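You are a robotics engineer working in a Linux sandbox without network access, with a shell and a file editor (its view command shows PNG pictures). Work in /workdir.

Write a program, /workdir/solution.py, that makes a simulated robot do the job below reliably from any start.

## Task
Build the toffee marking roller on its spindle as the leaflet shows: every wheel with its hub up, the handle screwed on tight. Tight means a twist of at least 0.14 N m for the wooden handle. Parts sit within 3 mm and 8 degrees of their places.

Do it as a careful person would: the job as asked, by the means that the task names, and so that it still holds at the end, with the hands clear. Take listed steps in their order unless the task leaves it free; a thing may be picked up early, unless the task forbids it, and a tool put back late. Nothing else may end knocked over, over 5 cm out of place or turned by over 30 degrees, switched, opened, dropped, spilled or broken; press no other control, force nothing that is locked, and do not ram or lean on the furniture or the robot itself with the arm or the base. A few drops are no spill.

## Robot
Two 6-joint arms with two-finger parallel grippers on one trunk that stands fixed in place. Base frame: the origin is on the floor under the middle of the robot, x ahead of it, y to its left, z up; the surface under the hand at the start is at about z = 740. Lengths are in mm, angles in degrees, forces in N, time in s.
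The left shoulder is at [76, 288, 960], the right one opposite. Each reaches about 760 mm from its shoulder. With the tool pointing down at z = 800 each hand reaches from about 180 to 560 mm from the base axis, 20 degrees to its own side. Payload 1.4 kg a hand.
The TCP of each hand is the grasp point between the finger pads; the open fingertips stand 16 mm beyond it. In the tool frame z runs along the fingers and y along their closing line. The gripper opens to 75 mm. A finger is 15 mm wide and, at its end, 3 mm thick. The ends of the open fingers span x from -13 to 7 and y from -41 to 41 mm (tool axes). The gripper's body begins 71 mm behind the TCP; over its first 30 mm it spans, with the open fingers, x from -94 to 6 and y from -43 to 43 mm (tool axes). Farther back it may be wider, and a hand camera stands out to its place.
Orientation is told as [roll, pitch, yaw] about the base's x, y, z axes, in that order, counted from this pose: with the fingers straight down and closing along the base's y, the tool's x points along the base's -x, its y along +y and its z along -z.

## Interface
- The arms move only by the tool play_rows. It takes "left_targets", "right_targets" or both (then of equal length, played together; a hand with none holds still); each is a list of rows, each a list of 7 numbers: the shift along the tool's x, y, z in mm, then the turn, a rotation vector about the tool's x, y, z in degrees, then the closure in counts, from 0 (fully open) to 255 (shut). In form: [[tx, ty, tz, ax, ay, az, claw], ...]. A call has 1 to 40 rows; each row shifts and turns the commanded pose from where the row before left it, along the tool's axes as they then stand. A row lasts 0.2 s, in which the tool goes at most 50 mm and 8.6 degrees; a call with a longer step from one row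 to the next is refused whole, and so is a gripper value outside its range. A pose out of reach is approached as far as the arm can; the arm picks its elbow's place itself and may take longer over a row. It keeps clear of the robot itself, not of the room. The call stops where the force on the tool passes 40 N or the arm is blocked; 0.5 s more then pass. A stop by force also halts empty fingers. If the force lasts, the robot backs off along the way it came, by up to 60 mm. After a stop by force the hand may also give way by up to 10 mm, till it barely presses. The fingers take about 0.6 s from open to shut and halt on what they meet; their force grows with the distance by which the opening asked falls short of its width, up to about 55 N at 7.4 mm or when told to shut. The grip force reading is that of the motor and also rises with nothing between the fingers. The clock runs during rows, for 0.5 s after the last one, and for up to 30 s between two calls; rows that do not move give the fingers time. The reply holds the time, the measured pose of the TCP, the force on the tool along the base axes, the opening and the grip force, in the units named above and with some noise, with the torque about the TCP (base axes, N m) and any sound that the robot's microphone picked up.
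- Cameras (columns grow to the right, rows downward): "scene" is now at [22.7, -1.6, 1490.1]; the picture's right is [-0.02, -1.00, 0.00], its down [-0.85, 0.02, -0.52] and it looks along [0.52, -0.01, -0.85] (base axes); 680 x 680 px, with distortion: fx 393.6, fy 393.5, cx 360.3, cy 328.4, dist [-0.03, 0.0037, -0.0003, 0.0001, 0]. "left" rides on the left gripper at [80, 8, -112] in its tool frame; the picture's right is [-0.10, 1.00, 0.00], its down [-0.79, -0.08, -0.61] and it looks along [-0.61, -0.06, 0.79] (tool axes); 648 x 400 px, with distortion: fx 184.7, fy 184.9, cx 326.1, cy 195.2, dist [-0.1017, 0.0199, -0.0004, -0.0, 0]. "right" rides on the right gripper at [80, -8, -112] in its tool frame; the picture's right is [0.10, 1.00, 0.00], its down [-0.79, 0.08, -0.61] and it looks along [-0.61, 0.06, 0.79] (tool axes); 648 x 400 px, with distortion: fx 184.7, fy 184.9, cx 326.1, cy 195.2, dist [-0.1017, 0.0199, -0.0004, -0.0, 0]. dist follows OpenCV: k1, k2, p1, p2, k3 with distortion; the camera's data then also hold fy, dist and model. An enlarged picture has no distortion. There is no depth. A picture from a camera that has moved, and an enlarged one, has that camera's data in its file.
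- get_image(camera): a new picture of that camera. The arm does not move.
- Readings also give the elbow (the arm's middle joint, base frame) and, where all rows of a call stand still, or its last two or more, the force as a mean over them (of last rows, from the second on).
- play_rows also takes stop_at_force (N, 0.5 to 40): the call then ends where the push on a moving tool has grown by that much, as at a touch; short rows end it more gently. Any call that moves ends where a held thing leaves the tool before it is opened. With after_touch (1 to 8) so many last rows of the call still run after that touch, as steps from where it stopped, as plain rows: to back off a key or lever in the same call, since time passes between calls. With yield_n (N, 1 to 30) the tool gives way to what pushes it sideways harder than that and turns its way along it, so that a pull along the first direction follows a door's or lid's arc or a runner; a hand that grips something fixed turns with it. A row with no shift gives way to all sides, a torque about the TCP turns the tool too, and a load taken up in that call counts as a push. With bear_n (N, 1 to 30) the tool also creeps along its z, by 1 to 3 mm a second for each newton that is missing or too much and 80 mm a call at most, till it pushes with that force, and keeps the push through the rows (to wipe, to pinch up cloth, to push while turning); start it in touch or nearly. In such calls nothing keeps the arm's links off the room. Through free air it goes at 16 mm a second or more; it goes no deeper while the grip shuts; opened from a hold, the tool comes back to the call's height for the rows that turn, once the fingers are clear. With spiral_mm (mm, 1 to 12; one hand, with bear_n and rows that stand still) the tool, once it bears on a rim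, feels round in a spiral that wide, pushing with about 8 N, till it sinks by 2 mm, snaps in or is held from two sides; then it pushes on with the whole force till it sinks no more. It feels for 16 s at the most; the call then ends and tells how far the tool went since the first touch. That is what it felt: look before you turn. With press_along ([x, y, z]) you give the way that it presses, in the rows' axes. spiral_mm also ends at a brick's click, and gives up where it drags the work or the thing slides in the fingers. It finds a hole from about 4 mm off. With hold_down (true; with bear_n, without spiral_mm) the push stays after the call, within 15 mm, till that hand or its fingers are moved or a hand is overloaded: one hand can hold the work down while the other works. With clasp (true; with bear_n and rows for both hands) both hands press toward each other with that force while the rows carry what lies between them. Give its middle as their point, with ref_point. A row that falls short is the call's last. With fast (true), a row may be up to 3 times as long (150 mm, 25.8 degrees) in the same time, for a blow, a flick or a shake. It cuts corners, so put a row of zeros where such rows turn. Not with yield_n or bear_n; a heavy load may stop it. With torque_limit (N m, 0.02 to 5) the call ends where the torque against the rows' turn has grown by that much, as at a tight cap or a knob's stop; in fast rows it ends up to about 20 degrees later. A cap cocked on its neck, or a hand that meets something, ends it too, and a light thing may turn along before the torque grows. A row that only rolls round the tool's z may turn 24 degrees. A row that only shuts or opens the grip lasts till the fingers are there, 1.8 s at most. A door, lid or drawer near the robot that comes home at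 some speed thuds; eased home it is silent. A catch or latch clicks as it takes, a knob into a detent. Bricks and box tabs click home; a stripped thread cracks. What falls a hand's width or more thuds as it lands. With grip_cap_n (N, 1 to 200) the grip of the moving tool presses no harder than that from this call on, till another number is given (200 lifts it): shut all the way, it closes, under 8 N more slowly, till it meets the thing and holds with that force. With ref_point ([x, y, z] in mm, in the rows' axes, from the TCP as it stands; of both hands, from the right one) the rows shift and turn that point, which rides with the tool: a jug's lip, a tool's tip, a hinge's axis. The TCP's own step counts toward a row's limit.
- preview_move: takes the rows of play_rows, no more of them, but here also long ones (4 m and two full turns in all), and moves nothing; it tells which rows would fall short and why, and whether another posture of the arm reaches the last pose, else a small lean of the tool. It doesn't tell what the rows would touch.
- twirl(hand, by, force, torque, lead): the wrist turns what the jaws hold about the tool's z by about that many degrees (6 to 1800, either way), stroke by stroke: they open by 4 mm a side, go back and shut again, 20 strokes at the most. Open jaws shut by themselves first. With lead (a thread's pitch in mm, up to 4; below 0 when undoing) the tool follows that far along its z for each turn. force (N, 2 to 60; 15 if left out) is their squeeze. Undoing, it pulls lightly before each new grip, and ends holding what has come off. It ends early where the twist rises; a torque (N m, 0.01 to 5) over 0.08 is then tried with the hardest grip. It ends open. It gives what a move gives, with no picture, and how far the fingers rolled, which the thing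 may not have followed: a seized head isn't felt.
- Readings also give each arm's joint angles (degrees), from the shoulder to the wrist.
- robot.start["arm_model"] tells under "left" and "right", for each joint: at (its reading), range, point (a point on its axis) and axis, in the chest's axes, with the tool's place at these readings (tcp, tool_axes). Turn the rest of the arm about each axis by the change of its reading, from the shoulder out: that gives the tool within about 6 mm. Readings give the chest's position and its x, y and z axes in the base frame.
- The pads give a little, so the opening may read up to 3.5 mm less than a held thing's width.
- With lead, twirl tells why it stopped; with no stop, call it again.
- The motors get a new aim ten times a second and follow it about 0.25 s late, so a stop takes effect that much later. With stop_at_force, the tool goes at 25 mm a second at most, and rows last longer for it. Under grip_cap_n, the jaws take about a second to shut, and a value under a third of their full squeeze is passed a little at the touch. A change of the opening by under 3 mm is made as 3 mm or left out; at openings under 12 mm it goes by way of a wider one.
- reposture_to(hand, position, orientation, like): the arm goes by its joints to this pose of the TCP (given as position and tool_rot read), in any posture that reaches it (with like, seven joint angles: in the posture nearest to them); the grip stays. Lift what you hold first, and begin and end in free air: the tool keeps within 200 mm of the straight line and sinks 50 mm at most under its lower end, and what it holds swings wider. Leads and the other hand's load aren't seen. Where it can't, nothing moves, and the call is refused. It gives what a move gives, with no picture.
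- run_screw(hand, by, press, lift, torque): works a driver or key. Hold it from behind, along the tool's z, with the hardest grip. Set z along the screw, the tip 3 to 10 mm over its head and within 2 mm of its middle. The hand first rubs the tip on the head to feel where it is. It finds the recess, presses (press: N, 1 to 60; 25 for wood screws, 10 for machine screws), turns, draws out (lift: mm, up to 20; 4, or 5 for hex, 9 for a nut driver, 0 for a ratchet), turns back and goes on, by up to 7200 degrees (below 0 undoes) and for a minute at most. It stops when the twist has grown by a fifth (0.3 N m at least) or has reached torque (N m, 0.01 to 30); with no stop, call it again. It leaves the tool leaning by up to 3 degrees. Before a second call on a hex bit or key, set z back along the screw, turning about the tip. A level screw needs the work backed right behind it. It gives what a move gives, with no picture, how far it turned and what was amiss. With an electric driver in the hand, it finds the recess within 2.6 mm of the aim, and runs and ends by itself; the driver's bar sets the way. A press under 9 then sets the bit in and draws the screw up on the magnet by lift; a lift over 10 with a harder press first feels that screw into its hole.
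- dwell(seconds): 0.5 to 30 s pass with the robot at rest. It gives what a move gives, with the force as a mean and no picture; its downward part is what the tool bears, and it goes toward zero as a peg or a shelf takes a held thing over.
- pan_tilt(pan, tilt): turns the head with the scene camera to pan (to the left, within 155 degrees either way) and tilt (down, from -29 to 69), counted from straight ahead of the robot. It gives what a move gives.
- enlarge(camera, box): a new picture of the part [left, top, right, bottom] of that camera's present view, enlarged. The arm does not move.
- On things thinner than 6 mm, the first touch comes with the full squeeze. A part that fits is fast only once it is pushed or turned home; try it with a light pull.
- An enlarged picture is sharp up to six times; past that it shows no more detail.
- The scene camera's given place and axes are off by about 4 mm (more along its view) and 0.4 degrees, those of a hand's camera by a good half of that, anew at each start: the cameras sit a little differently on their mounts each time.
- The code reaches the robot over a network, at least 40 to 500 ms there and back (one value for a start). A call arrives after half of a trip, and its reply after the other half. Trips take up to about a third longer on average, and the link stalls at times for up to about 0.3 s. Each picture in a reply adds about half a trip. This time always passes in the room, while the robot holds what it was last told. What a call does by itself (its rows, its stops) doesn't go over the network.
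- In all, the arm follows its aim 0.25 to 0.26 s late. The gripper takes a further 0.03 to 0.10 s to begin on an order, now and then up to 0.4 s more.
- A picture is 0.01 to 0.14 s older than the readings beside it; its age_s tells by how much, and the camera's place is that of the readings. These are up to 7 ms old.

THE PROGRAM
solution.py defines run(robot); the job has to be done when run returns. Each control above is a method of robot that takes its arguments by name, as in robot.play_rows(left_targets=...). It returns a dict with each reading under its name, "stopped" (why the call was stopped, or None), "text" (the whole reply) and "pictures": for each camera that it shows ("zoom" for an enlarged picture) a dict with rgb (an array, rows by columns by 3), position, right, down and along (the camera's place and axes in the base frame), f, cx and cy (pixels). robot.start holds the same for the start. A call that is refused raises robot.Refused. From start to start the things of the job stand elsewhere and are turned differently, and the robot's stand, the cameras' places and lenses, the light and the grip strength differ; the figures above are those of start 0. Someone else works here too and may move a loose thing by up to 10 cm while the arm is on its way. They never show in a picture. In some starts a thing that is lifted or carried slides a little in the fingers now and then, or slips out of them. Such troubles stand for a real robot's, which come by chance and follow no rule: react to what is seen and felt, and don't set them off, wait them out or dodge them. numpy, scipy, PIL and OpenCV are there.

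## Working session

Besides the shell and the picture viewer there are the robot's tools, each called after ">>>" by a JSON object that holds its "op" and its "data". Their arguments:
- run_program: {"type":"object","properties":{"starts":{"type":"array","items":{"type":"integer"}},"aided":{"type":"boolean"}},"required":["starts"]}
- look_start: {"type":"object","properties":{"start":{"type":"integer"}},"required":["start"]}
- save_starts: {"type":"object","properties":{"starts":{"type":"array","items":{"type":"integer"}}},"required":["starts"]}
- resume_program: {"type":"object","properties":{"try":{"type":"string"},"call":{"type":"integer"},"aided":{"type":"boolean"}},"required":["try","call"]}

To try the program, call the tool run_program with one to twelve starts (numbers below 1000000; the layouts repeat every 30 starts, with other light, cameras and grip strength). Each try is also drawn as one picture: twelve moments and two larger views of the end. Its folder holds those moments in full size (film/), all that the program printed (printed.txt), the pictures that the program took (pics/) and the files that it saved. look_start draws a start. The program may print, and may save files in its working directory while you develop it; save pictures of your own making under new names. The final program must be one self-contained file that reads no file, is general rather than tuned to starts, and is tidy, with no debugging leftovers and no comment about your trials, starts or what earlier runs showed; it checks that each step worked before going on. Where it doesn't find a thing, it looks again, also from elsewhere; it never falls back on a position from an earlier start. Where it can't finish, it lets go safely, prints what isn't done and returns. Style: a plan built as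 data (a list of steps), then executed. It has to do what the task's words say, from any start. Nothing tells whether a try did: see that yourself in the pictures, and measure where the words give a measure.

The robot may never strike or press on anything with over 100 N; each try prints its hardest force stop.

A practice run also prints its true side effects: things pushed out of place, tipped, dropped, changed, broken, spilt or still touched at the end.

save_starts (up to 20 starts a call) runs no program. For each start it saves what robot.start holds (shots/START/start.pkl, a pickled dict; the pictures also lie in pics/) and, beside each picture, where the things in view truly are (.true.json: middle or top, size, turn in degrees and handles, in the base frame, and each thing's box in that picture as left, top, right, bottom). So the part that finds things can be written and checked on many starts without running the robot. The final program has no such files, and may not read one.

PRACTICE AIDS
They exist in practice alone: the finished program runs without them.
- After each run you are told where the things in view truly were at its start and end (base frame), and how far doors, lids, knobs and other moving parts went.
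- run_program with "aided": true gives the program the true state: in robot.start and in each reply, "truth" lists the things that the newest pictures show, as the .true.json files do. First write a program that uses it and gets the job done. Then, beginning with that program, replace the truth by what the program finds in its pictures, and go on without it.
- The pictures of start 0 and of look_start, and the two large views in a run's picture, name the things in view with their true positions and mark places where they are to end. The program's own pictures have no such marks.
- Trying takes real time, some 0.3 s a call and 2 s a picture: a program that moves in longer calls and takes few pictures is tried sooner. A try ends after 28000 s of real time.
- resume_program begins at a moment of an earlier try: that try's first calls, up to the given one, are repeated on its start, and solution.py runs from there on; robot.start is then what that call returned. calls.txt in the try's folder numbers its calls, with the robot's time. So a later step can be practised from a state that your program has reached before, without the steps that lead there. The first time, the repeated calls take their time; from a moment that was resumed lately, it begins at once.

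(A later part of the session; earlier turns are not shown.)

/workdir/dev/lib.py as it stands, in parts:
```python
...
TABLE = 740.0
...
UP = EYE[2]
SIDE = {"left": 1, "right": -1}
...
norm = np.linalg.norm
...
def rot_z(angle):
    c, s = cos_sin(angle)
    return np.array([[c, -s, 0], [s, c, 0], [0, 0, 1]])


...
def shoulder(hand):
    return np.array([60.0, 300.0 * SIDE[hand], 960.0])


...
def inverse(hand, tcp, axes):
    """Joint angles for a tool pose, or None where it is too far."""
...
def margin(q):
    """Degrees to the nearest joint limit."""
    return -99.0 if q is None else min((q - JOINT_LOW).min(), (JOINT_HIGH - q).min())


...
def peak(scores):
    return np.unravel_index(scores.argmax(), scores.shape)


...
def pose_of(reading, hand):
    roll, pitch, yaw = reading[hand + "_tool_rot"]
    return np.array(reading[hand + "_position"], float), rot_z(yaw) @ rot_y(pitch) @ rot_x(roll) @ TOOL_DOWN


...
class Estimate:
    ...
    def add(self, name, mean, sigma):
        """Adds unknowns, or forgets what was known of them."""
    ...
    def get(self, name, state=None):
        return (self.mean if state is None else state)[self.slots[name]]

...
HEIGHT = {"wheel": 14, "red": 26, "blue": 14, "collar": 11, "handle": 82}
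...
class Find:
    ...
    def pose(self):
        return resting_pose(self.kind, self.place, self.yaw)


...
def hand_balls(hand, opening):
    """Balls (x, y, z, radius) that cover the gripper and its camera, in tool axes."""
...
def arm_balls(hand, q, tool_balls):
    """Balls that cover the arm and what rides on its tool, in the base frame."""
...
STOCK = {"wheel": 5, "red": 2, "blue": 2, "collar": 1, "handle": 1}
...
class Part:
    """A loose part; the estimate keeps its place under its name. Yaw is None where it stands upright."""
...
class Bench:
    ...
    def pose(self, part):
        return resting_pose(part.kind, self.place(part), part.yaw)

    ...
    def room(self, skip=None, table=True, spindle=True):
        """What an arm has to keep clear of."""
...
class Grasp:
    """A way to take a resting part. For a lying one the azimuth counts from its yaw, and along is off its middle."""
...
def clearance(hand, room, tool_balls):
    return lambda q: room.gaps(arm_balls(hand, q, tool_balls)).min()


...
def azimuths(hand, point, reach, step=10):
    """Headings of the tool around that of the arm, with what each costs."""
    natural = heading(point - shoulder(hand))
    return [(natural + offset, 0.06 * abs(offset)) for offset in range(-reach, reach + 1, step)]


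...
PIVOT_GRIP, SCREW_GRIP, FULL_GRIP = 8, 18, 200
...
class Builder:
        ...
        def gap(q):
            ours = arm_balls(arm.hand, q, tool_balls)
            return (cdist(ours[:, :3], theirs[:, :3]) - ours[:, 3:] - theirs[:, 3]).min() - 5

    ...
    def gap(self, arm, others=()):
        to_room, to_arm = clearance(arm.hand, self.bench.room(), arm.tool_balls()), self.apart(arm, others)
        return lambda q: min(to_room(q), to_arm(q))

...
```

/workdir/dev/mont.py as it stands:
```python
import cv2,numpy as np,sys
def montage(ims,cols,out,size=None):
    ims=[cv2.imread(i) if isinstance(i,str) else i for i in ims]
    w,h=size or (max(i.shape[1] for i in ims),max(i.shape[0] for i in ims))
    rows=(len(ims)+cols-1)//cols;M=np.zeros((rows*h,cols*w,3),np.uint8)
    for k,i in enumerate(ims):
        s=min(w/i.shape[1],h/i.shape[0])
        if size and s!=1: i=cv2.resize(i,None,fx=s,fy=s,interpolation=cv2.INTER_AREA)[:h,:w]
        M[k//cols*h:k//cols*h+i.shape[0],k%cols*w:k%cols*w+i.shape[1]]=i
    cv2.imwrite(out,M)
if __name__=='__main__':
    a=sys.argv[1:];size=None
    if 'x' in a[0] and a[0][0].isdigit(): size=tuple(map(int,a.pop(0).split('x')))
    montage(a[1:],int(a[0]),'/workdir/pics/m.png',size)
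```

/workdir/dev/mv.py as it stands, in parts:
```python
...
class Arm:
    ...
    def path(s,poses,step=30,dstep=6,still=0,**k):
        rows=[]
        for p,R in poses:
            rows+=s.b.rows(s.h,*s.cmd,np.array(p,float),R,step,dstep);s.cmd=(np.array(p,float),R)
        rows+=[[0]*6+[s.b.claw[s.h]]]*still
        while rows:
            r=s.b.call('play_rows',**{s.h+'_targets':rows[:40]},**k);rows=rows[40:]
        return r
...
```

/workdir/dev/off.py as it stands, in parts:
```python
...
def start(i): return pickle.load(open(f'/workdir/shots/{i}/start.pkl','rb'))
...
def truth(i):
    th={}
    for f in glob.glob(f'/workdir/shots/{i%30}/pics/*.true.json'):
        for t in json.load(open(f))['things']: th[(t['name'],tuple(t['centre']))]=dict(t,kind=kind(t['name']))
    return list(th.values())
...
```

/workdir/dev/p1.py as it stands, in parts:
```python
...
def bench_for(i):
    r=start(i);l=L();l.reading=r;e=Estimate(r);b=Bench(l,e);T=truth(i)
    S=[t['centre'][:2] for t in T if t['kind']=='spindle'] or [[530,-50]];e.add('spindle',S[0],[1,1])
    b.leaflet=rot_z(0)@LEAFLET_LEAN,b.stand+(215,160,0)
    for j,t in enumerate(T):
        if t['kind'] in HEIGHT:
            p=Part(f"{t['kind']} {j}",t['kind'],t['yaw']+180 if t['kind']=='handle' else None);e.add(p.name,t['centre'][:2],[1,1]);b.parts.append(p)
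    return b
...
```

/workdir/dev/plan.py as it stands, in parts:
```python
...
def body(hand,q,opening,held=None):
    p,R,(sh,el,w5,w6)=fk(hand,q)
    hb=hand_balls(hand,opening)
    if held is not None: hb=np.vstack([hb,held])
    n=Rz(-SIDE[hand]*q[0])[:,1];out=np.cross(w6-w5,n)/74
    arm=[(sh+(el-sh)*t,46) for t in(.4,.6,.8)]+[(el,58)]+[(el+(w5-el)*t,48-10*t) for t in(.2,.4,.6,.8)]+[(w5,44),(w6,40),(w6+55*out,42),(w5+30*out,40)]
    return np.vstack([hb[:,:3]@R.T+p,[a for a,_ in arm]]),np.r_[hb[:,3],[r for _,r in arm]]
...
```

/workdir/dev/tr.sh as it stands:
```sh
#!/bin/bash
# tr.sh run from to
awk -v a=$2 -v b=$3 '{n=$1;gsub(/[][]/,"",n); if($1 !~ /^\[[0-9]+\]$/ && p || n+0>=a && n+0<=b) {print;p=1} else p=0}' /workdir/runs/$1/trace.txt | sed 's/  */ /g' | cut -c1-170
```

```bash
cd /workdir/dev; python3 - <<'E'
from off import *
from collections import Counter
for i in range(30):
    T=truth(i);c=Counter(t['kind'] for t in T)
    miss=[k for k,n in STOCK.items() if c[k]<n]
    S=[t['centre'] for t in T if t['kind']=='spindle']
    far=[(t['kind'],t['centre'][:2],int(min(norm(np.array(t['centre'])[:2]-shoulder(h)[:2]) for h in SIDE))) for t in T if t['kind'] in HEIGHT and min(norm(np.array(t['centre'])[:2]-shoulder(h)[:2]) for h in SIDE)>560]
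    print(i,S,miss,far)
E
```

```text
0 [[530.0, -50.0, 881.0]] [] [('blue', [625.0, -231.0], 569), ('wheel', [624.0, 86.0], 603), ('collar', [699.0, -186.0], 649)]
1 [[530.0, -50.0, 881.0]] [] [('blue', [679.0, -297.0], 619), ('handle', [607.0, -78.0], 590)]
2 [[530.0, -50.0, 881.0]] [] [('blue', [681.0, -58.0], 666), ('wheel', [608.0, -121.0], 576), ('wheel', [598.0, 40.0], 597)]
3 [[480.0, 0.0, 881.0]] [] [('wheel', [632.0, 73.0], 615), ('collar', [569.0, -35.0], 573)]
4 [[530.0, -50.0, 881.0]] [] []
5 [[430.0, 0.0, 881.0]] [] []
6 [[530.0, -50.0, 881.0]] [] [('blue', [671.0, 13.0], 675), ('wheel', [640.0, 111.0], 610), ('red', [597.0, -131.0], 562)]
7 [[530.0, -50.0, 881.0]] [] [('red', [608.0, -81.0], 590), ('wheel', [623.0, 25.0], 626)]
8 [[480.0, 50.0, 881.0]] [] []
9 [[380.0, 0.0, 881.0]] [] []
10 [[480.0, 0.0, 881.0]] [] []
11 [[430.0, 0.0, 881.0]] [] [('red', [598.0, -81.0], 580), ('blue', [553.0, -13.0], 570), ('collar', [685.0, -95.0], 657)]
12 [[530.0, -50.0, 881.0]] ['blue'] [('wheel', [646.0, 49.0], 637)]
13 [[480.0, 50.0, 881.0]] [] [('blue', [563.0, -31.0], 570), ('wheel', [606.0, 52.0], 599)]
14 [[380.0, 0.0, 881.0]] [] []
15 [[480.0, 0.0, 881.0]] [] [('blue', [657.0, -175.0], 609), ('red', [581.0, -65.0], 571)]
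16 [[580.0, 0.0, 881.0]] [] [('blue', [650.0, -159.0], 606)]
17 [[530.0, -50.0, 881.0]] [] [('wheel', [631.0, 170.0], 585), ('collar', [697.0, -118.0], 662)]
18 [[580.0, -100.0, 881.0]] [] [('red', [753.0, 38.0], 740), ('red', [664.0, -24.0], 664), ('collar', [708.0, -162.0], 662), ('handle', [678.0, -230.0], 621)]
19 [[430.0, 50.0, 881.0]] [] []
20 [[480.0, 0.0, 881.0]] [] [('wheel', [606.0, -52.0], 599)]
21 [[430.0, 0.0, 881.0]] [] []
22 [[380.0, 0.0, 881.0]] [] []
23 [[530.0, -50.0, 881.0]] [] [('blue', [613.0, -94.0], 590), ('wheel', [582.0, 52.0], 577), ('collar', [667.0, -127.0], 631)]
24 [[430.0, 50.0, 881.0]] [] [('handle', [597.0, -74.0], 582)]
25 [[530.0, -50.0, 881.0]] [] [('wheel', [631.0, 161.0], 587), ('blue', [657.0, -301.0], 597), ('collar', [645.0, -64.0], 630)]
26 [[480.0, 0.0, 881.0]] [] [('blue', [576.0, 4.0], 594), ('red', [656.0, -175.0], 608)]
27 [[480.0, 50.0, 881.0]] [] [('blue', [635.0, -42.0], 630), ('red', [618.0, 164.0], 574)]
28 [[530.0, -50.0, 881.0]] ['blue'] [('wheel', [630.0, 155.0], 588), ('red', [670.0, -83.0], 647), ('collar', [653.0, -230.0], 597)]
29 [] [] [('blue', [601.0, -95.0], 578), ('wheel', [660.0, -5.0], 668)]
```

>>> {"op": "look_start", "data": {"start": 18}}

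```text
time: 0.0
left_position: [249.4, 112.3, 1030.4]
left_tool_rot: [-0.7, -0.4, -0.8]
left_ft_force: [-0.9, 0.4, -0.3]
left_ft_torque: [0.01, -0.02, 0.0]
left_width: 75.0
left_finger_force: 0.1
left_joint angles: [38.7, 6.4, 0.0, 86.2, 86.6, 89.7, 37.9]
left_elbow: [98.1, 268.7, 1222.0]
right_position: [240.7, -125.3, 1031.5]
right_tool_rot: [1.5, 0.0, 0.9]
right_ft_force: [-0.9, 0.3, 0.0]
right_ft_torque: [0.0, 0.01, 0.01]
right_width: 75.0
right_finger_force: 0.2
right_joint angles: [37.3, 3.0, 0.0, 89.8, 86.3, 88.8, 36.4]
right_elbow: [87.0, -280.0, 1224.1]
chest position: [-0.1, 0.0, 960.0]
chest axes: [[1.0, 0.0, 0.0], [0.0, 1.0, 0.0], [0.0, 0.0, 1.0]]
head pan, tilt: [-1.6, 56.5]
pictures: runs/022_start18/pics/000_scene.png, runs/022_start18/pics/000_right.png, runs/022_start18/pics/000_left.png
```

View /workdir/runs/022_start18/pics/000_scene.png

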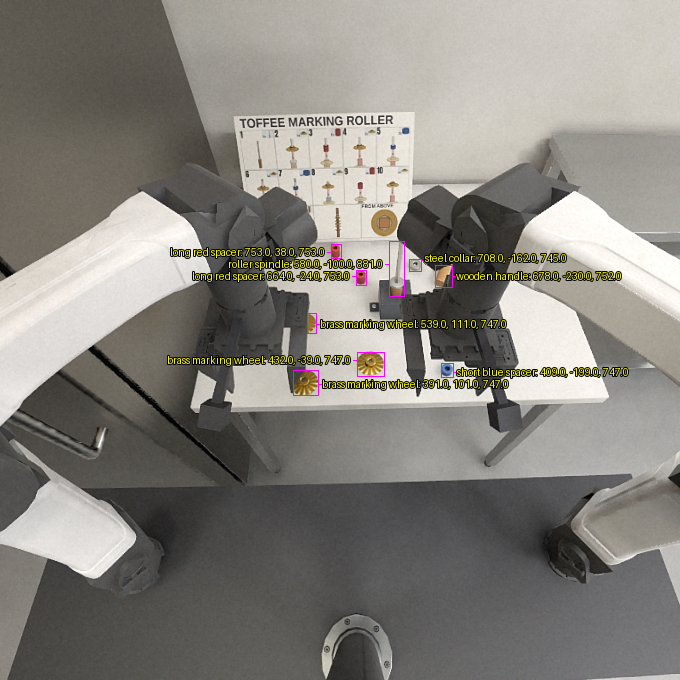

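```bash
cd /workdir/dev; python3 - <<'E'
from off import *
for i in (18,28):
  for t in sorted(truth(i),key=lambda t:t['name']): print(i,t['name'],t['centre'],t.get('yaw'))
r=start(18)
print(r['arm_model']['left'])
E
```

```text
18 brass marking wheel [544.0, -238.0, 747.0] 99.0
18 brass marking wheel [391.0, 101.0, 747.0] 148.0
18 brass marking wheel [539.0, 111.0, 747.0] -53.0
18 brass marking wheel [432.0, -39.0, 747.0] -169.0
18 brass marking wheel [565.0, 249.0, 747.0] 48.0
18 long red spacer [753.0, 38.0, 753.0] -4.0
18 long red spacer [664.0, -24.0, 753.0] 172.0
18 roller spindle [580.0, -100.0, 881.0] -90.0
18 short blue spacer [409.0, -199.0, 747.0] -106.0
18 short blue spacer [459.0, -246.0, 747.0] -8.0
18 steel collar [708.0, -162.0, 745.0] 147.0
18 wooden handle [678.0, -230.0, 752.0] -24.0
28 brass marking wheel [389.0, -72.0, 747.0] -30.0
28 brass marking wheel [394.0, 119.0, 747.0] 143.0
28 brass marking wheel [630.0, 155.0, 747.0] 57.0
28 brass marking wheel [545.0, 70.0, 747.0] -84.0
28 brass marking wheel [496.0, 265.0, 747.0] -65.0
28 long red spacer [510.0, -284.0, 753.0] 93.0
28 long red spacer [670.0, -83.0, 753.0] -75.0
28 roller spindle [530.0, -50.0, 881.0] -90.0
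28 short blue spacer [447.0, -232.0, 747.0] -23.0
28 steel collar [653.0, -230.0, 745.0] 55.0
28 wooden handle [360.0, -212.0, 752.0] -95.0
{'at': [38.74, 6.37, 0.0, 86.24, 86.62, 89.67, 37.91], 'range': [[-148.0, 173.0], [-88.0, 118.0], [0.0, 0.0], [2.0, 175.0], [-88.0, 88.0], [2.0, 178.0], [-118.0, 118.0]], 'point': [[60.0, 300.0, -40.9], [75.6, 287.5, 0.0], [75.6, 287.5, 0.0], [98.4, 269.1, 262.4], [291.5, 114.3, 311.1], [323.1, 89.0, 237.7], [292.5, 113.2, 201.8]], 'axis': [[0.0, 0.0, -1.0], [0.6257, 0.78, 0.0], [0.0, 0.0, 0.0], [0.6257, 0.78, 0.0], [0.6257, 0.78, 0.0], [0.78, -0.6257, 0.0133], [-0.0068, 0.0128, 0.9999]], 'slides': [False, False, False, False, False, False, False], 'tcp': [249.4, 112.2, 70.5], 'tool_axes': [[-0.9999, 0.0144, -0.007], [0.0145, 0.9998, -0.0127], [0.0068, -0.0128, -0.9999]]}
```

```bash
cd /workdir/dev; cat > p2.py <<'E'
from p1 import *
def search(b,part,top=8):
    place=b.place(part);room=b.room(skip=part,table=False);out=[];H=HEIGHT[part.kind]
    for hand in SIDE:
        balls=hand_balls(hand,37);gap=clearance(hand,room,balls);body=balls[balls[:,2]<-30]
        for (az,c),tilt,lean,short in itertools.product(azimuths(hand,place,100,10),(-15,0,15,30,40,49,54,58,62,66,70),range(-40,41,10),(0,5)):
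            g=Grasp(hand,part.kind,az,tilt,lean);p,R=g.pose(place,None)
            p=p-rot_z(az)@(short,0,0)
            low=((body[:,:3]@R.T+p)[:,2]-body[:,3]).min()-TABLE
            lift=max(0,3-low);p=p+lift*UP
            upper=max((p+R@(g.pinch+(0,s*12,0)))[2] for s in(-1,1))-TABLE
            if upper>H-3: continue
            q=inverse(hand,p,R)
            if margin(q)<3: continue
            G=gap(q)
            if G>0: out.append((min(margin(q),15)+min(G,10)-0.2*abs(lean)-short/2-lift/3,hand,round(az),tilt,lean,short,round(lift,1),round(upper,1),round(margin(q),1),round(G,1),q.round()))
    out.sort(key=lambda o:-o[0]);print(len(out))
    for o in out[:top]: print(o)
if __name__=='__main__':
    b=bench_for(18);b.stack=['wheel','red','wheel','blue','wheel','blue','wheel']
    b.parts=[p for p in b.parts if p.kind not in('wheel','blue') and norm(b.place(p)[:2]-(664,-24))>5]
    search(b,[p for p in b.parts if p.kind=='red'][0])
    b=bench_for(28);b.stack=['wheel','red','wheel','blue','wheel']
    p=Part('blue x','blue',None);b.estimate.add(p.name,[610,-60],[1,1]);b.parts=[x for x in b.parts if x.kind in('collar',) or norm(b.place(x)[:2]-(670,-83))<5]+[p]
    search(b,p)
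    b.parts=[p];search(b,p)
    b.stack=[];search(b,p)
E
python3 p2.py; ./tr.sh 021_start28 0 2000 | grep -E "pick |scan|TROUBLE" | head -30
```

```text
24
(17.0, 'left', -61, 54, 40, 0, 0, np.float64(21.6), np.float64(21.1), np.float64(36.0), array([ 20.,  86.,  35.,  -4.,  76., -53.]))
(17.0, 'left', -51, 54, 40, 0, 0, np.float64(21.6), np.float64(18.8), np.float64(36.9), array([ 23.,  88.,  33.,  -3.,  88., -47.]))
(np.float64(16.534963942354736), 'left', -71, 54, 40, 0, 0, np.float64(21.6), np.float64(14.5), np.float64(35.2), array([ 18.,  89.,  28.,   2.,  65., -59.]))
(np.float64(16.302911819049935), 'left', -51, 58, 30, 0, np.float64(5.1), np.float64(22.3), np.float64(14.0), np.float64(35.3), array([ 20.,  89.,  28.,   2.,  78., -40.]))
(np.float64(14.814968828059364), 'left', -51, 58, 30, 5, np.float64(5.1), np.float64(22.3), np.float64(20.4), np.float64(38.1), array([ 20.,  86.,  34.,  -2.,  78., -40.]))
(np.float64(14.814968828059364), 'left', -41, 58, 30, 5, np.float64(5.1), np.float64(22.3), np.float64(18.8), np.float64(40.1), array([ 23.,  86.,  33.,  -2.,  89., -35.]))
(14.5, 'left', -71, 54, 40, 5, 0, np.float64(21.6), np.float64(19.0), np.float64(36.7), array([ 17.,  87.,  33.,  -0.,  65., -60.]))
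(14.5, 'left', -61, 49, 40, 5, 0, np.float64(21.6), np.float64(16.9), np.float64(37.8), array([ 21.,  87.,  31.,   3.,  81., -53.]))
3
(np.float64(14.416320689360028), 'right', 34, 30, 10, 0, 0, np.float64(8.1), np.float64(23.9), np.float64(1.4), array([20., 75., 38., 40., 74., -8.]))
(np.float64(13.88136564489234), 'right', 84, 54, 0, 5, np.float64(6.6), np.float64(8.6), np.float64(29.7), np.float64(3.6), array([ 12.,  75.,  43.,  38.,  40., -60.]))
(np.float64(13.367941674872291), 'right', 84, 54, 0, 0, np.float64(6.6), np.float64(8.6), np.float64(28.8), np.float64(0.6), array([ 13.,  76.,  43.,  37.,  40., -59.]))
4
(np.float64(14.416320689360028), 'right', 34, 30, 10, 0, 0, np.float64(8.1), np.float64(23.9), np.float64(1.4), array([20., 75., 38., 40., 74., -8.]))
(np.float64(13.88136564489234), 'right', 84, 54, 0, 5, np.float64(6.6), np.float64(8.6), np.float64(29.7), np.float64(3.6), array([ 12.,  75.,  43.,  38.,  40., -60.]))
(np.float64(13.367941674872291), 'right', 84, 54, 0, 0, np.float64(6.6), np.float64(8.6), np.float64(28.8), np.float64(0.6), array([ 13.,  76.,  43.,  37.,  40., -59.]))
(np.float64(10.985197581978658), 'right', 94, 54, -10, 5, np.float64(2.2), np.float64(9.5), np.float64(30.6), np.float64(1.2), array([ 12.,  75.,  44.,  40.,  38., -76.]))
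10
(np.float64(20.694847430820865), 'right', 4, 30, 10, 0, 0, np.float64(8.1), np.float64(39.8), np.float64(7.7), array([22., 67., 54., 28., 91., 21.]))
(np.float64(19.049061647844727), 'right', 14, 30, 10, 0, 0, np.float64(8.1), np.float64(37.3), np.float64(6.0), array([21., 68., 51., 29., 85., 12.]))
(np.float64(16.80241085763536), 'right', 24, 30, 10, 0, 0, np.float64(8.1), np.float64(32.4), np.float64(3.8), array([20., 71., 46., 33., 80.,  2.]))
(np.float64(15.612233244245886), 'right', 4, 30, 10, 5, 0, np.float64(8.1), np.float64(42.8), np.float64(5.1), array([22., 66., 57., 26., 91., 21.]))
(np.float64(15.398504284753201), 'right', 34, 30, 10, 0, 0, np.float64(8.1), np.float64(23.9), np.float64(2.4), array([20., 75., 38., 40., 74., -8.]))
(np.float64(13.88136564489234), 'right', 84, 54, 0, 5, np.float64(6.6), np.float64(8.6), np.float64(29.7), np.float64(3.6), array([ 12.,  75.,  43.,  38.,  40., -60.]))
(np.float64(13.367941674872291), 'right', 84, 54, 0, 0, np.float64(6.6), np.float64(8.6), np.float64(28.8), np.float64(0.6), array([ 13.,  76.,  43.,  37.,  40., -59.]))
(np.float64(12.94015413594068), 'right', 14, 30, 10, 5, 0, np.float64(8.1), np.float64(40.6), np.float64(2.4), array([21., 67., 54., 28., 85., 12.]))
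[10] scan scene ['wheel 0', 'wheel 1', 'wheel 2', 'wheel 3', 'red 4'] missing ['wheel', 'red', 'blue', 'collar', 'handle']
[11] scan scene ['handle 5~', 'wheel 1', 'red 6', 'red 4', 'blue 7', 'collar 8'] missing ['wheel', 'blue']
[12] scan scene ['wheel 3', 'red 4', 'collar 8'] missing ['wheel', 'blue']
[13] scan scene ['wheel 2', 'wheel 3', 'wheel 9'] missing ['blue']
[14] scan scene ['red 6', 'blue 7', 'collar 8'] missing ['blue']
[15] scan scene ['handle 5~', 'wheel 0', 'wheel 1', 'wheel 3', 'blue 7'] missing ['blue']
[16] scan scene ['wheel 0', 'wheel 9', 'wheel 2', 'wheel 3'] missing ['blue']
[17] scan scene ['handle 5~', 'red 6', 'blue 7'] missing ['blue']
[63] scan left ['red 4', 'red 10~', 'blue 11', 'blue 7'] missing []
[63] pick wheel 0 [392.4 122.3 740. ] right az 52 tilt 45 lean 0 along 0 merit 38
[111] pick red 4 [673.2 -79.3 740. ] right az 20 tilt 45 lean 0 along 0 merit 39
[156] pick wheel 1 [391.1 -70.6 740. ] right az 35 tilt 45 lean 0 along 0 merit 44
[197] pick blue 7 [ 450.7 -230.4 740. ] right az 2 tilt 45 lean 0 along 0 merit 44
[240] pick wheel 3 [544.8 73.8 740. ] right az 6 tilt 45 lean 0 along 0 merit 42
[284] TROUBLE in fetch no hand gets at the short blue spacer
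[284] TROUBLE no hand gets at the short blue spacer
[289] scan scene ['wheel 2', 'collar 12'] missing []
[290] scan scene ['handle 5~', 'red 13', 'collar 14'] missing []
[290] TROUBLE in fetch no hand gets at the short blue spacer
[290] TROUBLE no hand gets at the short blue spacer
[293] scan scene ['wheel 2', 'collar 15'] missing []
[294] scan scene ['handle 5~', 'red 13', 'collar 16'] missing []
[294] TROUBLE in fetch no hand gets at the short blue spacer
[294] TROUBLE no hand gets at the short blue spacer
[297] scan scene ['wheel 2'] missing []
[298] scan scene ['handle 5~', 'red 13', 'collar 16'] missing []
[298] TROUBLE in fetch no hand gets at the short blue spacer
[298] TROUBLE no hand gets at the short blue spacer
[301] scan scene ['wheel 2', 'collar 17'] missing []
[302] scan scene ['handle 5~', 'red 13', 'collar 18'] missing []
```

```bash
cd /workdir/dev; cat > p3.py <<'E'
from p1 import *
def search(b,part,use_aside,maxlean=45):
    place=b.place(part);room=b.room(skip=part,table=False);H=HEIGHT[part.kind];rng=np.random.default_rng(0)
    for hand in SIDE:
        def f(x):
            az,tilt,lean,short,aside=x;short=np.clip(short,0,5);aside=np.clip(aside,-19,19)*use_aside
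            op=37+2*abs(aside);balls=hand_balls(hand,op);body=balls[balls[:,2]<-30]
            g=Grasp(hand,part.kind,az,tilt,lean);p,R=g.pose(place,None)
            p=p+rot_z(az)@(-short,aside,abs(aside)*abs(R[2,1]))
            low=((body[:,:3]@R.T+p)[:,2]-body[:,3]).min()-TABLE
            lift=max(0,3-low);p=p+lift*UP
            upper=max((p+R@(g.pinch+(0,s*12,0)))[2] for s in(-1,1))-TABLE
            q=inverse(hand,p,R)
            if margin(q)<3 or abs(lean)>maxlean: return -99,
            G=clearance(hand,room,balls)(q)
            return min(margin(q),15)+1.5*min(G,12)-0.15*abs(lean)-short/2-lift/3-abs(aside)/6-3*max(0,upper-H+4),hand,np.array([az,tilt,lean,short,aside]).round(),'lift %.0f upper %.0f margin %.0f gap %.1f'%(lift,upper,margin(q),G)
        X=rng.uniform((-140,-20,-40,0,-19),(140,70,40,5,19),(2500,5));X=sorted(X,key=lambda x:-f(x)[0])[:4]
        for x in X:
            v=f(x)
            if v[0]<-90: continue
            for k in range(300):
                y=x+rng.normal(size=5)*(8,5,4,2,5)*rng.uniform(.2,1);w=f(y)
                if w[0]>v[0]: x,v=y,w
            print(round(v[0],1),*v[1:])
    print()
if __name__=='__main__':
    b=bench_for(18);b.stack=['wheel','red','wheel','blue','wheel','blue','wheel']
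    b.parts=[p for p in b.parts if p.kind not in('wheel','blue') and norm(b.place(p)[:2]-(664,-24))>5]
    search(b,[p for p in b.parts if p.kind=='red'][0],0)
    search(b,[p for p in b.parts if p.kind=='red'][0],0,25)
    b=bench_for(28);b.stack=['wheel','red','wheel','blue','wheel']
    p=Part('blue x','blue',None);b.estimate.add(p.name,[610,-60],[1,1]);b.parts=[x for x in b.parts if x.kind in('collar',) or norm(b.place(x)[:2]-(670,-83))<5]+[p]
    search(b,p,0);search(b,p,1)
    b.stack=[];search(b,p,0);search(b,p,1)
E
time python3 p3.py
```

```text
27.9 left [-57.  56.  34.   0.   0.] lift 0 upper 19 margin 15 gap 33.9
27.8 left [-51.  56.  35.   0.  -0.] lift 0 upper 19 margin 17 gap 34.7
27.9 left [-52.  56.  34.   0.  -0.] lift 0 upper 19 margin 15 gap 34.4
27.7 left [-52.  55.  35.   0.   0.] lift 0 upper 20 margin 16 gap 34.9

21.0 left [-48.  58.  25.   5.  -0.] lift 7 upper 22 margin 11 gap 37.3
4.6 left [  1.  57. -25.   5.  -0.] lift 11 upper 26 margin 7 gap 41.9
-10.6 left [-19.  61.   0.   5.  -0.] lift 28 upper 30 margin 6 gap 41.8
16.8 left [-43.  59.  24.   4.   0.] lift 9 upper 24 margin 13 gap 38.5

4.7 left [-44.  44. -15.   0.   0.] lift 0 upper 10 margin 17 gap -5.3
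4.8 left [-42.  43. -15.   0.  -0.] lift 0 upper 10 margin 15 gap -5.3
5.0 left [-43.  44. -15.   0.   0.] lift 0 upper 10 margin 17 gap -4.9
4.7 left [-43.  44. -16.   0.   0.] lift 0 upper 10 margin 17 gap -4.7
28.3 right [ 3. 22. 15.  0. -0.] lift 0 upper 11 margin 16 gap 12.0
27.7 right [ 2. 22. 15.  0. -0.] lift 0 upper 11 margin 18 gap 11.8
28.7 right [ 4. 22. 14.  0. -0.] lift 0 upper 10 margin 15 gap 11.1
27.1 right [ 3. 22. 15.  0.  0.] lift 0 upper 11 margin 18 gap 11.9

6.1 left [-32.  40. -10.   0.  16.] lift 0 upper 10 margin 15 gap -3.2
-3.0 left [-59.  50. -10.   4.  14.] lift 0 upper 10 margin 15 gap -8.1
2.4 left [-53.  48. -15.   0.   0.] lift 0 upper 10 margin 15 gap -6.8
-4.8 left [-35.  43. -32.   0.   0.] lift 0 upper 18 margin 18 gap 6.6
25.0 right [ 8. 23. 11.  1. -4.] lift 0 upper 10 margin 15 gap 8.8
26.5 right [  6.  23.  10.   1. -14.] lift 0 upper 10 margin 14 gap 11.7
27.6 right [  4.  23.   8.   1. -18.] lift 0 upper 10 margin 15 gap 11.4
27.0 right [ 13.  25.   8.   0. -15.] lift 0 upper 10 margin 17 gap 10.6

18.8 left [ -4.  34. -18.   0.  -0.] lift 0 upper 12 margin 17 gap 9.0
18.1 left [ -9.  36. -15.   0.  -0.] lift 0 upper 11 margin 15 gap 5.0
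18.5 left [ -7.  35. -16.   0.   0.] lift 0 upper 11 margin 16 gap 6.0
17.9 left [ -9.  36. -15.   0.   0.] lift 0 upper 10 margin 17 gap 4.3
31.4 right [ 9. 25. 11.  0. -0.] lift 0 upper 9 margin 24 gap 12.3
28.8 right [ 3. 23. 11.  5.  0.] lift 0 upper 9 margin 21 gap 12.5
31.5 right [ 9. 25. 10.  0. -0.] lift 0 upper 8 margin 21 gap 12.2
31.5 right [10. 24. 10.  0. -0.] lift 0 upper 8 margin 16 gap 12.8

16.5 left [ -9.  35. -16.   0.   1.] lift 0 upper 11 margin 13 gap 6.5
18.1 left [ -8.  35. -16.   0.   1.] lift 0 upper 11 margin 15 gap 7.0
17.4 left [-10.  36. -16.   0.   1.] lift 0 upper 11 margin 16 gap 5.5
16.3 left [-10.  37. -12.   0.  10.] lift 0 upper 11 margin 18 gap 4.9
31.1 right [ 3. 27. 12.  0.  1.] lift 0 upper 9 margin 33 gap 12.2
31.2 right [ 3. 25. 11.  0. -0.] lift 0 upper 9 margin 26 gap 13.5
31.4 right [10. 24. 10.  0.  0.] lift 0 upper 8 margin 15 gap 12.5
31.3 right [10. 25. 10.  0. -1.] lift 0 upper 8 margin 20 gap 12.3

real	0m6.831s
user	0m6.918s
sys	0m0.056s
```

```bash
cd /workdir/dev; python3 - <<'E'
from off import *
L=pickle.load(open('../runs/021_start8/log.pkl','rb'))
r=L[190][2]
def B(h,r): return arm_balls(h,inverse(h,*pose_of(r,h)),hand_balls(h,r[h+'_width']))
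a,b=B('left',r),B('right',r)
D=cdist(a[:,:3],b[:,:3])-a[:,3:]-b[:,3]
for k in np.argsort(D.ravel())[:4]:
    i,j=np.unravel_index(k,D.shape);print(D[i,j],i-len(a),a[i],j-len(b),b[j])
# smallest gaps that were accepted in other runs
for run in sorted(glob.glob('../runs/02[01]_*')):
    L=pickle.load(open(run+'/log.pkl','rb'));best=(1e9,)
    for n,(c,k,r,p) in enumerate(L):
        if 'left_position' in r and n%2==0:
            a,b=B('left',r),B('right',r);D=cdist(a[:,:3],b[:,:3])-a[:,3:]-b[:,3];i,j=peak(-D)
            best=min(best,(round(D.min(),1),n,int(i-len(a)),int(j-len(b))))
    print(run,best,[ (n,v) for n,(c,k,r,p) in enumerate(L) for a,v in r.items() if 'out of reach' in a][:2])
E
```

```text
31.110147445555143 -6 [ 346.01    9.08 1016.79   42.  ] -20 [ 395.38    5.01 1077.19    5.  ]
31.49185281020938 -6 [ 346.01    9.08 1016.79   42.  ] -19 [ 388.5    -4.65 1084.96    8.  ]
33.798336287774205 -6 [ 346.01    9.08 1016.79   42.  ] -17 [ 376.33  -15.46 1094.33   11.  ]
37.78024850399166 -5 [ 379.77  -25.25 1001.73   40.  ] -20 [ 395.38    5.01 1077.19    5.  ]
../runs/020_start1 (np.float64(23.1), 502, -23, -20) []
../runs/020_start12 (np.float64(27.8), 472, -24, -12) []
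../runs/020_start16 (np.float64(19.6), 432, -29, -15) []
../runs/020_start7 (np.float64(28.5), 290, -24, -12) []
../runs/021_start10 (np.float64(10.8), 512, -29, -15) []
../runs/021_start13 (np.float64(22.8), 412, -47, -18) []
../runs/021_start2 (np.float64(27.5), 416, -47, -20) []
../runs/021_start24 (np.float64(28.0), 470, -23, -20) []
../runs/021_start26 (np.float64(19.5), 322, -44, -20) []
../runs/021_start28 (np.float64(28.5), 188, -29, -45) []
../runs/021_start3 (np.float64(16.1), 458, -24, -20) [(520, "row 1 (row 1: the arm can't take that pose from this posture; short by 0.0 mm and 3.0 degrees)")]
../runs/021_start4 (np.float64(19.4), 486, -21, -14) []
../runs/021_start5 (np.float64(25.6), 526, -1, -15) []
../runs/021_start6 (np.float64(14.1), 406, -29, -45) []
../runs/021_start8 (np.float64(25.4), 140, -29, -45) [(190, 'row 20 (row 20: the arm would meet the other arm; short by 23.0 mm and 7.0 degrees)')]
../runs/021_start9 (np.float64(29.0), 140, -47, -18) []
```

```bash
cd /workdir/dev; ./tr.sh 021_start13 372 412; ./tr.sh 021_start9 490 536
```

```text
[372] look red 11 0.62 fit-pred [-2.5 0.2 6.6] corner-place [ 1.3 3.4 39.4] 
[374] look red 11 0.74 fit-pred [-2. 2.7 3.8] corner-place [ 1.4 1.1 15.5] 
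[378] settle True 4 [ 0. -1. 1.4] [0.4, 0.3, 0.9]
[381] settle True 3 [-0.6 0.1 1.5] [0.2, 0.8, 0.4]
[382] look red 11 0.72 fit-pred [-0.6 2. 3.6] corner-place [-0.4 0.1 2.7] 
[384] picked 22.9 [ 7.9 0. 17.8] 44.5
[389] watcher ['left', 'right'] -31 60 [-53.6 -76.6 62.2]
[390] side left red [-0.4 2.3 0.4] score 0.78 seen 0.62
[390] side left rod [2.2 0. 0. ] score 1.14 seen 1.00
[391] side right red [-0.4 1.9 -0.4] score 0.82 seen 0.53
[391] side right rod [-2. 0. 0.] score 1.04 seen 1.00
[391] aim [2.6 1.4 0. ] foot-aim [-4.3 -1. 25.4] tilt 44.8 TRUE [-4. -1. 25.] 0
[395] settle True 3 [-0.3 -1. 0.7] [-0.9, 0.1, -0.5]
[396] side left red [-0.5 0. -0. ] score 0.78 seen 0.61
[396] side left rod [2.6 0. 0. ] score 1.32 seen 1.00
[397] side right red [-0.3 -0.5 0.2] score 0.78 seen 0.52
[397] side right rod [-2.2 0. 0. ] score 1.07 seen 1.00
[397] aim [3. 1.6 0. ] foot-aim [-0.7 -1.2 6.7] tilt 44.7 TRUE [-1. -1. 6.] 0
[399] settle True 2 [-0.8 -1.6 0.4] [1.1, -0.1, 1.4]
[400] side left red [-0.6 0.2 0.1] score 0.77 seen 0.61
[400] side left rod [2.2 0. 0. ] score 1.33 seen 1.00
[401] side right red [-0.1 -0.4 -0.1] score 0.84 seen 0.51
[401] side right rod [-2. 0. 0.] score 0.97 seen 1.00
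[401] aim [2.9 1.3 0. ] foot-aim [-0.7 -1.3 6.6] tilt 44.8 TRUE [-1. -1. 6.] 0
[403] settle True 2 [-0.5 -0.8 0.6] [2.0, -0.6, 1.2]
[404] side left red [-0.5 -0.1 -0.1] score 0.77 seen 0.62
[404] side left rod [2.6 0. 0. ] score 1.31 seen 1.00
[405] side right red [-0.2 -0.8 0.1] score 0.83 seen 0.51
[405] side right rod [-2. 0. 0.] score 1.08 seen 1.00
[405] aim [3. 1.6 0. ] foot-aim [-0.6 -1.1 6.5] tilt 44.7 TRUE [-1. -1. 6.] 0
[407] settle True 2 [-0.7 -1.3 0.3] [-0.6, 1.5, 0.0]
[408] side left red [-0.7 0.2 0.1] score 0.77 seen 0.63
[408] side left rod [2.2 0. 0. ] score 1.34 seen 1.00
[409] side right red [-0.1 -0.5 -0.1] score 0.85 seen 0.50
[409] side right rod [-2. 0. 0.] score 1.08 seen 1.00
[409] aim [3. 1.4 0. ] foot-aim [-0.7 -1.1 6.4] tilt 44.8 TRUE [-1. -1. 6.] 0
[409] TROUBLE in engage the long red spacer did not line up with the rod
[409] TROUBLE the long red spacer did not line up with the rod
[409] get_clear left 22.9 [ -3.5 3.7 292.1] True
[410] get_clear right 75.1 [-53.5 -76.7 332.2] False
[411] MOUNT red
[490] scan scene ['handle 11~'] missing []
[490] pick handle 11 [ 420.8 -123.2 740. ] right az 0 tilt 0 lean 0 along 7 merit 44
[494] look handle 11 0.63 fit-pred [ 1.1 0.6 -4.1] corner-place [ 0.7 -0. 42.2] 26.351417032265957
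[496] look handle 11 0.63 fit-pred [ 1.3 2.3 -4.2] corner-place [ 0.4 0.9 18.9] 26.56097425104274
[498] settle True 2 [ 0.7 -1. 2.8] [-0.4, 0.2, 0.3]
[501] settle True 3 [ 0.1 -0.2 1.2] [1.0, -0.7, -0.1]
[502] look handle 11 0.61 fit-pred [ 1.9 1.6 -3.2] corner-place [0.8 0. 3.2] 26.226414106011187
[504] picked 23.4 [47.7 0. 6.7] 90.4
[509] watcher ['right', 'left'] 88 -3 [-93.5 -2.6 60.5]
[510] side right handle [ 0.4 1.2 -1.1] score 0.69 seen 0.80
[510] side right rod [-0.6 0. 0. ] score 1.46 seen 1.00
[511] side left handle [3. 5. 0.9] score 0.65 seen 0.87
[511] side left rod [-0.6 0. 0. ] score 0.70 seen 1.00
[511] aim [ 1.2 -3.6 0. ] foot-aim [ 0.1 2.8 17.2] tilt 91.0 TRUE [ 2. 0. 17.] 2
[514] settle True 2 [-0.7 -0.4 0.5] [-0.7, 0.3, 0.3]
[515] side right handle [ 0.5 0.4 -0.3] score 0.65 seen 0.79
[515] side right rod [-2. 0. 0.] score 1.64 seen 1.00
[516] side left handle [4.4 3.2 0.1] score 0.75 seen 0.86
[516] side left rod [3.4 0. 0. ] score 0.74 seen 1.00
[516] aim [ 2.6 -1.2 0. ] foot-aim [-2.1 -2.8 6.9] tilt 91.1 TRUE [-2. -3. 7.] 1
[521] settle True 5 [-0. 0.2 1.4] [-1.4, 0.1, -0.2]
[522] side right handle [ 0.1 -0.2 0. ] score 0.66 seen 0.82
[522] side right rod [-1.4 0. 0. ] score 1.59 seen 1.00
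[523] side left handle [2.9 2.9 0.2] score 0.74 seen 0.86
[523] side left rod [3.4 0. 0. ] score 0.70 seen 1.00
[523] aim [1.5 0.4 0. ] foot-aim [ 1.1 -1.4 7.2] tilt 91.2 TRUE [ 1. -2. 7.] 2
[527] settle True 4 [ 0.6 -0.8 1.2] [-1.4, 0.1, 0.0]
[528] side right handle [0.3 0.4 0.1] score 0.67 seen 0.81
[528] side right rod [-0.8 0. 0. ] score 1.53 seen 1.00
[529] side left handle [2.5 3.2 0.2] score 0.72 seen 0.87
[529] side left rod [-0.6 0. 0. ] score 0.70 seen 1.00
[529] aim [ 1.3 -3.2 0. ] foot-aim [0.8 2.8 7.6] tilt 91.4 TRUE [ 0. -1. 7.] 2
[533] settle True 4 [-0. 0.4 0.6] [-0.8, 0.1, -0.3]
[534] side right handle [ 0.1 -0.1 0.1] score 0.66 seen 0.80
[534] side right rod [-2.2 0. 0. ] score 1.70 seen 1.00
[535] side left handle [ 4.3 2.7 -0.3] score 0.75 seen 0.87
[535] side left rod [3.2 0. 0. ] score 0.68 seen 1.00
[535] aim [ 2.4 -1.2 0. ] foot-aim [-1. -1.6 6.5] tilt 91.1 TRUE [-1. -3. 6.] 1
[535] TROUBLE in engage the wooden handle did not line up with the rod
[535] TROUBLE the wooden handle did not line up with the rod
[535] get_clear left 74.6 [-93.7 -2.6 330.3] False
[536] get_clear right 23.4 [ 0.4 -10.8 322.2] True
```

```bash
cd /workdir/dev; cat e9.py; python3 ev.py 021_start9 511 516 529 510 515 534
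```

```text
from ev import *
import sys
def pairs(run):
    log=pickle.load(open(f'/workdir/runs/{run}/log.pkl','rb'));E=events(run,'side')
    for a,b in zip(E,E[1:]):
        if b[2]=='rod' and a[1]['n']==b[1]['n']:
            T=log[a[1]['n']-1][2].get('truth') or [];k=a[2]
            c=[t for t in T if k in t['name'] and t['centre'][2]>1005];s=[t for t in T if 'spindle' in t['name']]
            yield a,b,(np.array(max(c,key=lambda t:t['centre'][2])['centre'])-s[0]['centre'] if c and s else None)
if __name__=='__main__':
  rows=[]
  for run in sys.argv[1:]:
    for a,b,t in pairs(run):
        v=view_of(run,a[1]);sh,sc=find_rod(v,b[4],scr(b[7]));f=Fit([sh],sc,0,0);lat=side_axes(v,b[4])[:,0];own=norm(v.position-b[4])<200
        held=(a[4]+(turn(-a[8][2]*side_axes(v,a[4])[:,2])@a[3])[:,2]*HEIGHT[a[2]]/2-b[4])@lat+a[8][0]+np.radians(a[8][2]-b[8][2])*HEIGHT[a[2]]/2*0
        e0,e1=(held-x-t@lat if t is not None else np.nan for x in(b[8][0],f.values[0]))
        rows.append((own,e0,e1,f.values[0],f.score,a[8][0],a[8][1],a[9],a[8][2]))
        if abs(e1)>1.3 or abs(e0-e1)>.7 or f.score<.6: print(run,a[1]['n'],a[2],'own' if own else 'watch',f'old {e0:.1f} ({b[9]:.2f}) new {e1:.1f} ({f.score:.2f}) rod {f.values[0]:.1f} held',a[8],f'{a[9]:.2f}')
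  R=np.array(rows,float)
  for o in(1,0):
    r=R[R[:,0]==o];print('own' if o else 'watch',len(r),'old,new,rod,score,held x,z,score,lean');print(np.nanmean(r[:,1:],0),np.nanstd(r[:,1:],0),np.nanmin(r[:,1:],0),np.nanmax(r[:,1:],0),sep='\n')
```

View /workdir/pics/m.png

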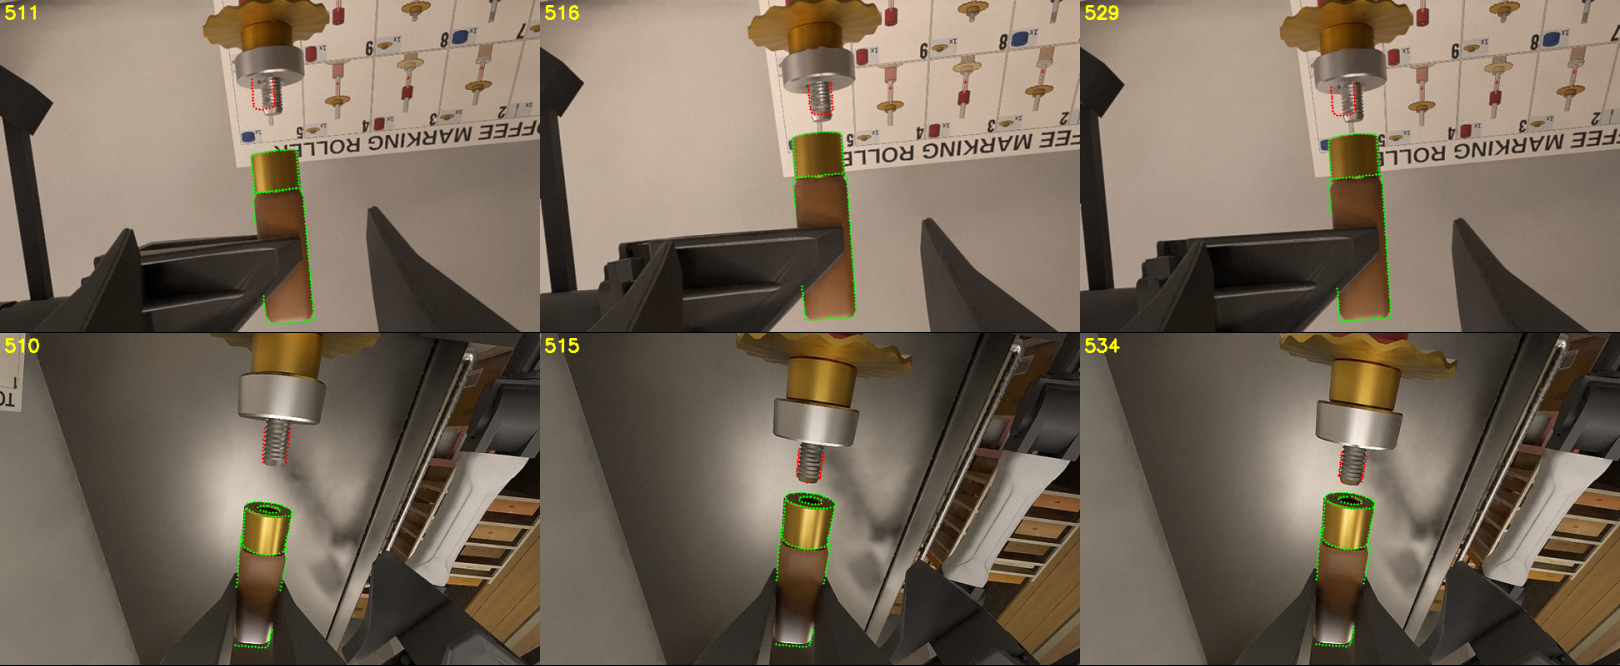

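```bash
cd /workdir/dev; cat > sc.py <<'E'
from off import *
import sys
for run in sys.argv[1:]:
    L=pickle.load(open(run+'/log.pkl','rb'))
    idx=[n for n,(c,k,r,p) in enumerate(L) if k.get('grip_cap_n')==SCREW_GRIP]
    if not idx: continue
    h='left' if 'left_targets' in L[idx[0]][1] else 'right'
    z=[L[n][2][h+'_position'][2] for n in range(idx[0]-12,idx[0]) if h+'_position' in L[n][2]]
    print(os.path.basename(run),h,'strokes',len(idx),'z before',np.round(np.array(z)-z[-1],1)[-7:],'Fz',L[idx[0]-1][2][h+'_ft_force'][2])
    for n in idx[-3:]:
        print('     ',[(L[m][2][h+'_width'],L[m][2][h+'_ft_torque'][2]) for m in range(n,n+4) if h+'_width' in L[m][2]])
    tq=[abs(L[m][2][h+'_ft_torque'][2]) for n in idx[:-1] for m in range(n+1,n+4)];op=[L[m][2][h+'_width']-min(L[j][2][h+'_width'] for j in range(n,m+1)) for n in idx[:-1] for m in range(n+1,n+4)]
    print('      free: max torque',max(tq),'max opening',round(max(op),1))
E
python3 sc.py ../runs/02[01]_* | cut -c1-150
```

```text
020_start1 right strokes 17 z before [14.1 13.9  3.6  3.5  3.2  3.5  0. ] Fz 3.3
      [(24.0, -0.08), (23.8, 0.11), (23.8, 0.09), (23.8, 0.1)]
      [(24.0, -0.08), (23.8, 0.08), (23.8, 0.08), (24.0, 0.24)]
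      [(24.0, -0.11), (27.8, 0.41), (54.8, 0.05), (54.8, -0.12)]
      free: max torque 0.24 max opening 0.2
020_start12 right strokes 17 z before [-0.8 -0.4  0.  -0.1  0.   0.   0. ] Fz 2.9
      [(24.0, -0.02), (23.6, 0.15), (23.6, 0.13), (23.6, 0.11)]
      [(24.0, -0.04), (23.8, 0.14), (23.8, 0.1), (23.8, 0.29)]
      [(24.0, -0.04), (27.9, 0.31), (54.9, 0.09), (54.9, -0.09)]
      free: max torque 0.29 max opening 0.0
020_start16 left strokes 17 z before [0.9 1.3 1.  1.1 1.3 1.3 0. ] Fz 2.9
      [(23.7, -0.05), (23.7, 0.11), (23.7, 0.07), (23.7, 0.09)]
      [(23.7, -0.03), (23.7, 0.03), (23.7, 0.08), (23.7, 0.23)]
      [(23.7, -0.06), (25.9, 0.51), (54.7, 0.05), (54.7, -0.03)]
      free: max torque 0.23 max opening 0.0
020_start7 right strokes 17 z before [15.2  6.7  6.3  2.8  3.1  2.8  0. ] Fz 5.2
      [(23.9, -0.08), (23.9, 0.09), (23.9, 0.1), (23.9, 0.08)]
      [(23.9, -0.05), (23.9, 0.08), (23.9, 0.12), (23.9, 0.29)]
      [(24.3, 0.04), (28.1, 0.4), (55.1, 0.08), (55.1, -0.05)]
      free: max torque 0.29 max opening 0.0
021_start10 right strokes 17 z before [15.5 15.4 15.4  5.   5.4  5.2  0. ] Fz 2.6
      [(23.9, -0.05), (23.9, 0.1), (23.9, 0.08), (23.9, 0.07)]
      [(23.9, -0.04), (23.9, 0.08), (23.9, 0.1), (23.9, 0.29)]
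      [(24.4, 0.11), (27.8, 0.32), (54.9, 0.08), (54.9, -0.06)]
      free: max torque 0.29 max opening 0.0
021_start13 left strokes 17 z before [13.6 13.5 13.5  2.1  2.4  2.2  0. ] Fz 2.9
      [(23.7, 0.0), (23.7, 0.09), (23.7, 0.13), (23.7, 0.12)]
      [(23.7, -0.03), (23.7, 0.12), (23.7, 0.1), (23.7, 0.32)]
      [(24.1, 0.09), (27.8, 0.4), (54.8, 0.08), (54.8, -0.08)]
      free: max torque 0.32 max opening 0.0
021_start2 right strokes 17 z before [14.5 14.8  7.1  4.2  4.5  4.3  0. ] Fz 3.2
      [(23.8, -0.02), (23.8, 0.09), (23.8, 0.11), (23.8, 0.1)]
      [(23.8, -0.07), (23.8, 0.06), (23.8, 0.08), (23.9, 0.33)]
      [(24.1, 0.04), (28.1, 0.43), (55.1, 0.02), (55.1, -0.05)]
      free: max torque 0.33 max opening 0.1
021_start24 right strokes 17 z before [14.  14.  14.   4.1  4.2  4.1  0. ] Fz 3.4
      [(23.8, -0.05), (23.8, 0.05), (23.8, 0.07), (23.8, 0.06)]
      [(23.8, -0.03), (23.8, 0.08), (23.8, 0.07), (23.8, 0.28)]
      [(24.1, 0.02), (28.0, 0.34), (54.9, 0.06), (54.9, -0.02)]
      free: max torque 0.28 max opening 0.0
021_start26 right strokes 17 z before [16.5  7.4  0.5  1.6  1.2  1.2  0. ] Fz 3.9
      [(23.7, 0.0), (23.7, 0.11), (23.7, 0.12), (23.7, 0.06)]
      [(23.7, -0.04), (23.7, 0.09), (23.7, 0.07), (23.7, 0.29)]
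      [(24.4, 0.07), (27.9, 0.33), (55.0, 0.05), (55.0, -0.09)]
      free: max torque 0.29 max opening 0.0
021_start3 right strokes 17 z before [12.8 12.9 12.9  2.1  1.   0.5  0. ] Fz 2.4
      [(23.9, -0.08), (23.8, 0.07), (23.8, 0.1), (23.8, 0.08)]
      [(24.0, -0.03), (23.8, 0.1), (23.8, 0.12), (23.8, 0.29)]
      [(24.1, -0.02), (28.0, 0.42), (55.0, 0.07), (55.0, -0.08)]
      free: max torque 0.29 max opening 0.0
021_start4 right strokes 17 z before [ 0.1 -0.1  0.   0.1  0.1  0.   0. ] Fz 3.3
      [(23.7, -0.06), (23.7, 0.16), (23.7, 0.11), (23.7, 0.11)]
      [(23.7, -0.03), (23.7, 0.1), (23.7, 0.09), (23.7, 0.34)]
      [(24.0, 0.03), (27.8, 0.43), (54.7, 0.01), (54.7, -0.04)]
      free: max torque 0.34 max opening 0.0
021_start5 left strokes 17 z before [13.7  7.8  7.9  1.9  2.1  1.7  0. ] Fz 3.8
      [(23.9, -0.09), (23.8, 0.13), (23.8, 0.09), (23.8, 0.09)]
      [(23.9, -0.07), (23.8, 0.1), (23.8, 0.06), (23.8, 0.26)]
      [(24.2, -0.01), (27.7, 0.41), (54.7, 0.13), (54.7, -0.08)]
      free: max torque 0.26 max opening 0.0
021_start6 right strokes 17 z before [15.  15.  15.1  3.1  3.6  3.3  0. ] Fz 4.0
      [(24.0, -0.08), (23.8, 0.08), (23.8, 0.11), (23.8, 0.07)]
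      [(24.0, -0.07), (23.8, 0.11), (23.8, 0.06), (23.8, 0.28)]
      [(24.0, -0.01), (27.8, 0.47), (54.8, 0.05), (54.8, -0.08)]
      free: max torque 0.28 max opening 0.0
021_start9 right strokes 17 z before [13.7 13.7 13.6  4.3  4.6  4.6  0. ] Fz 3.4
      [(23.9, -0.08), (23.9, 0.11), (23.9, 0.12), (23.9, 0.08)]
      [(23.9, -0.06), (23.9, 0.08), (23.9, 0.1), (23.9, 0.19)]
      [(23.9, -0.07), (27.8, 0.38), (54.9, -0.01), (54.9, -0.07)]
      free: max torque 0.19 max opening 0.0
```

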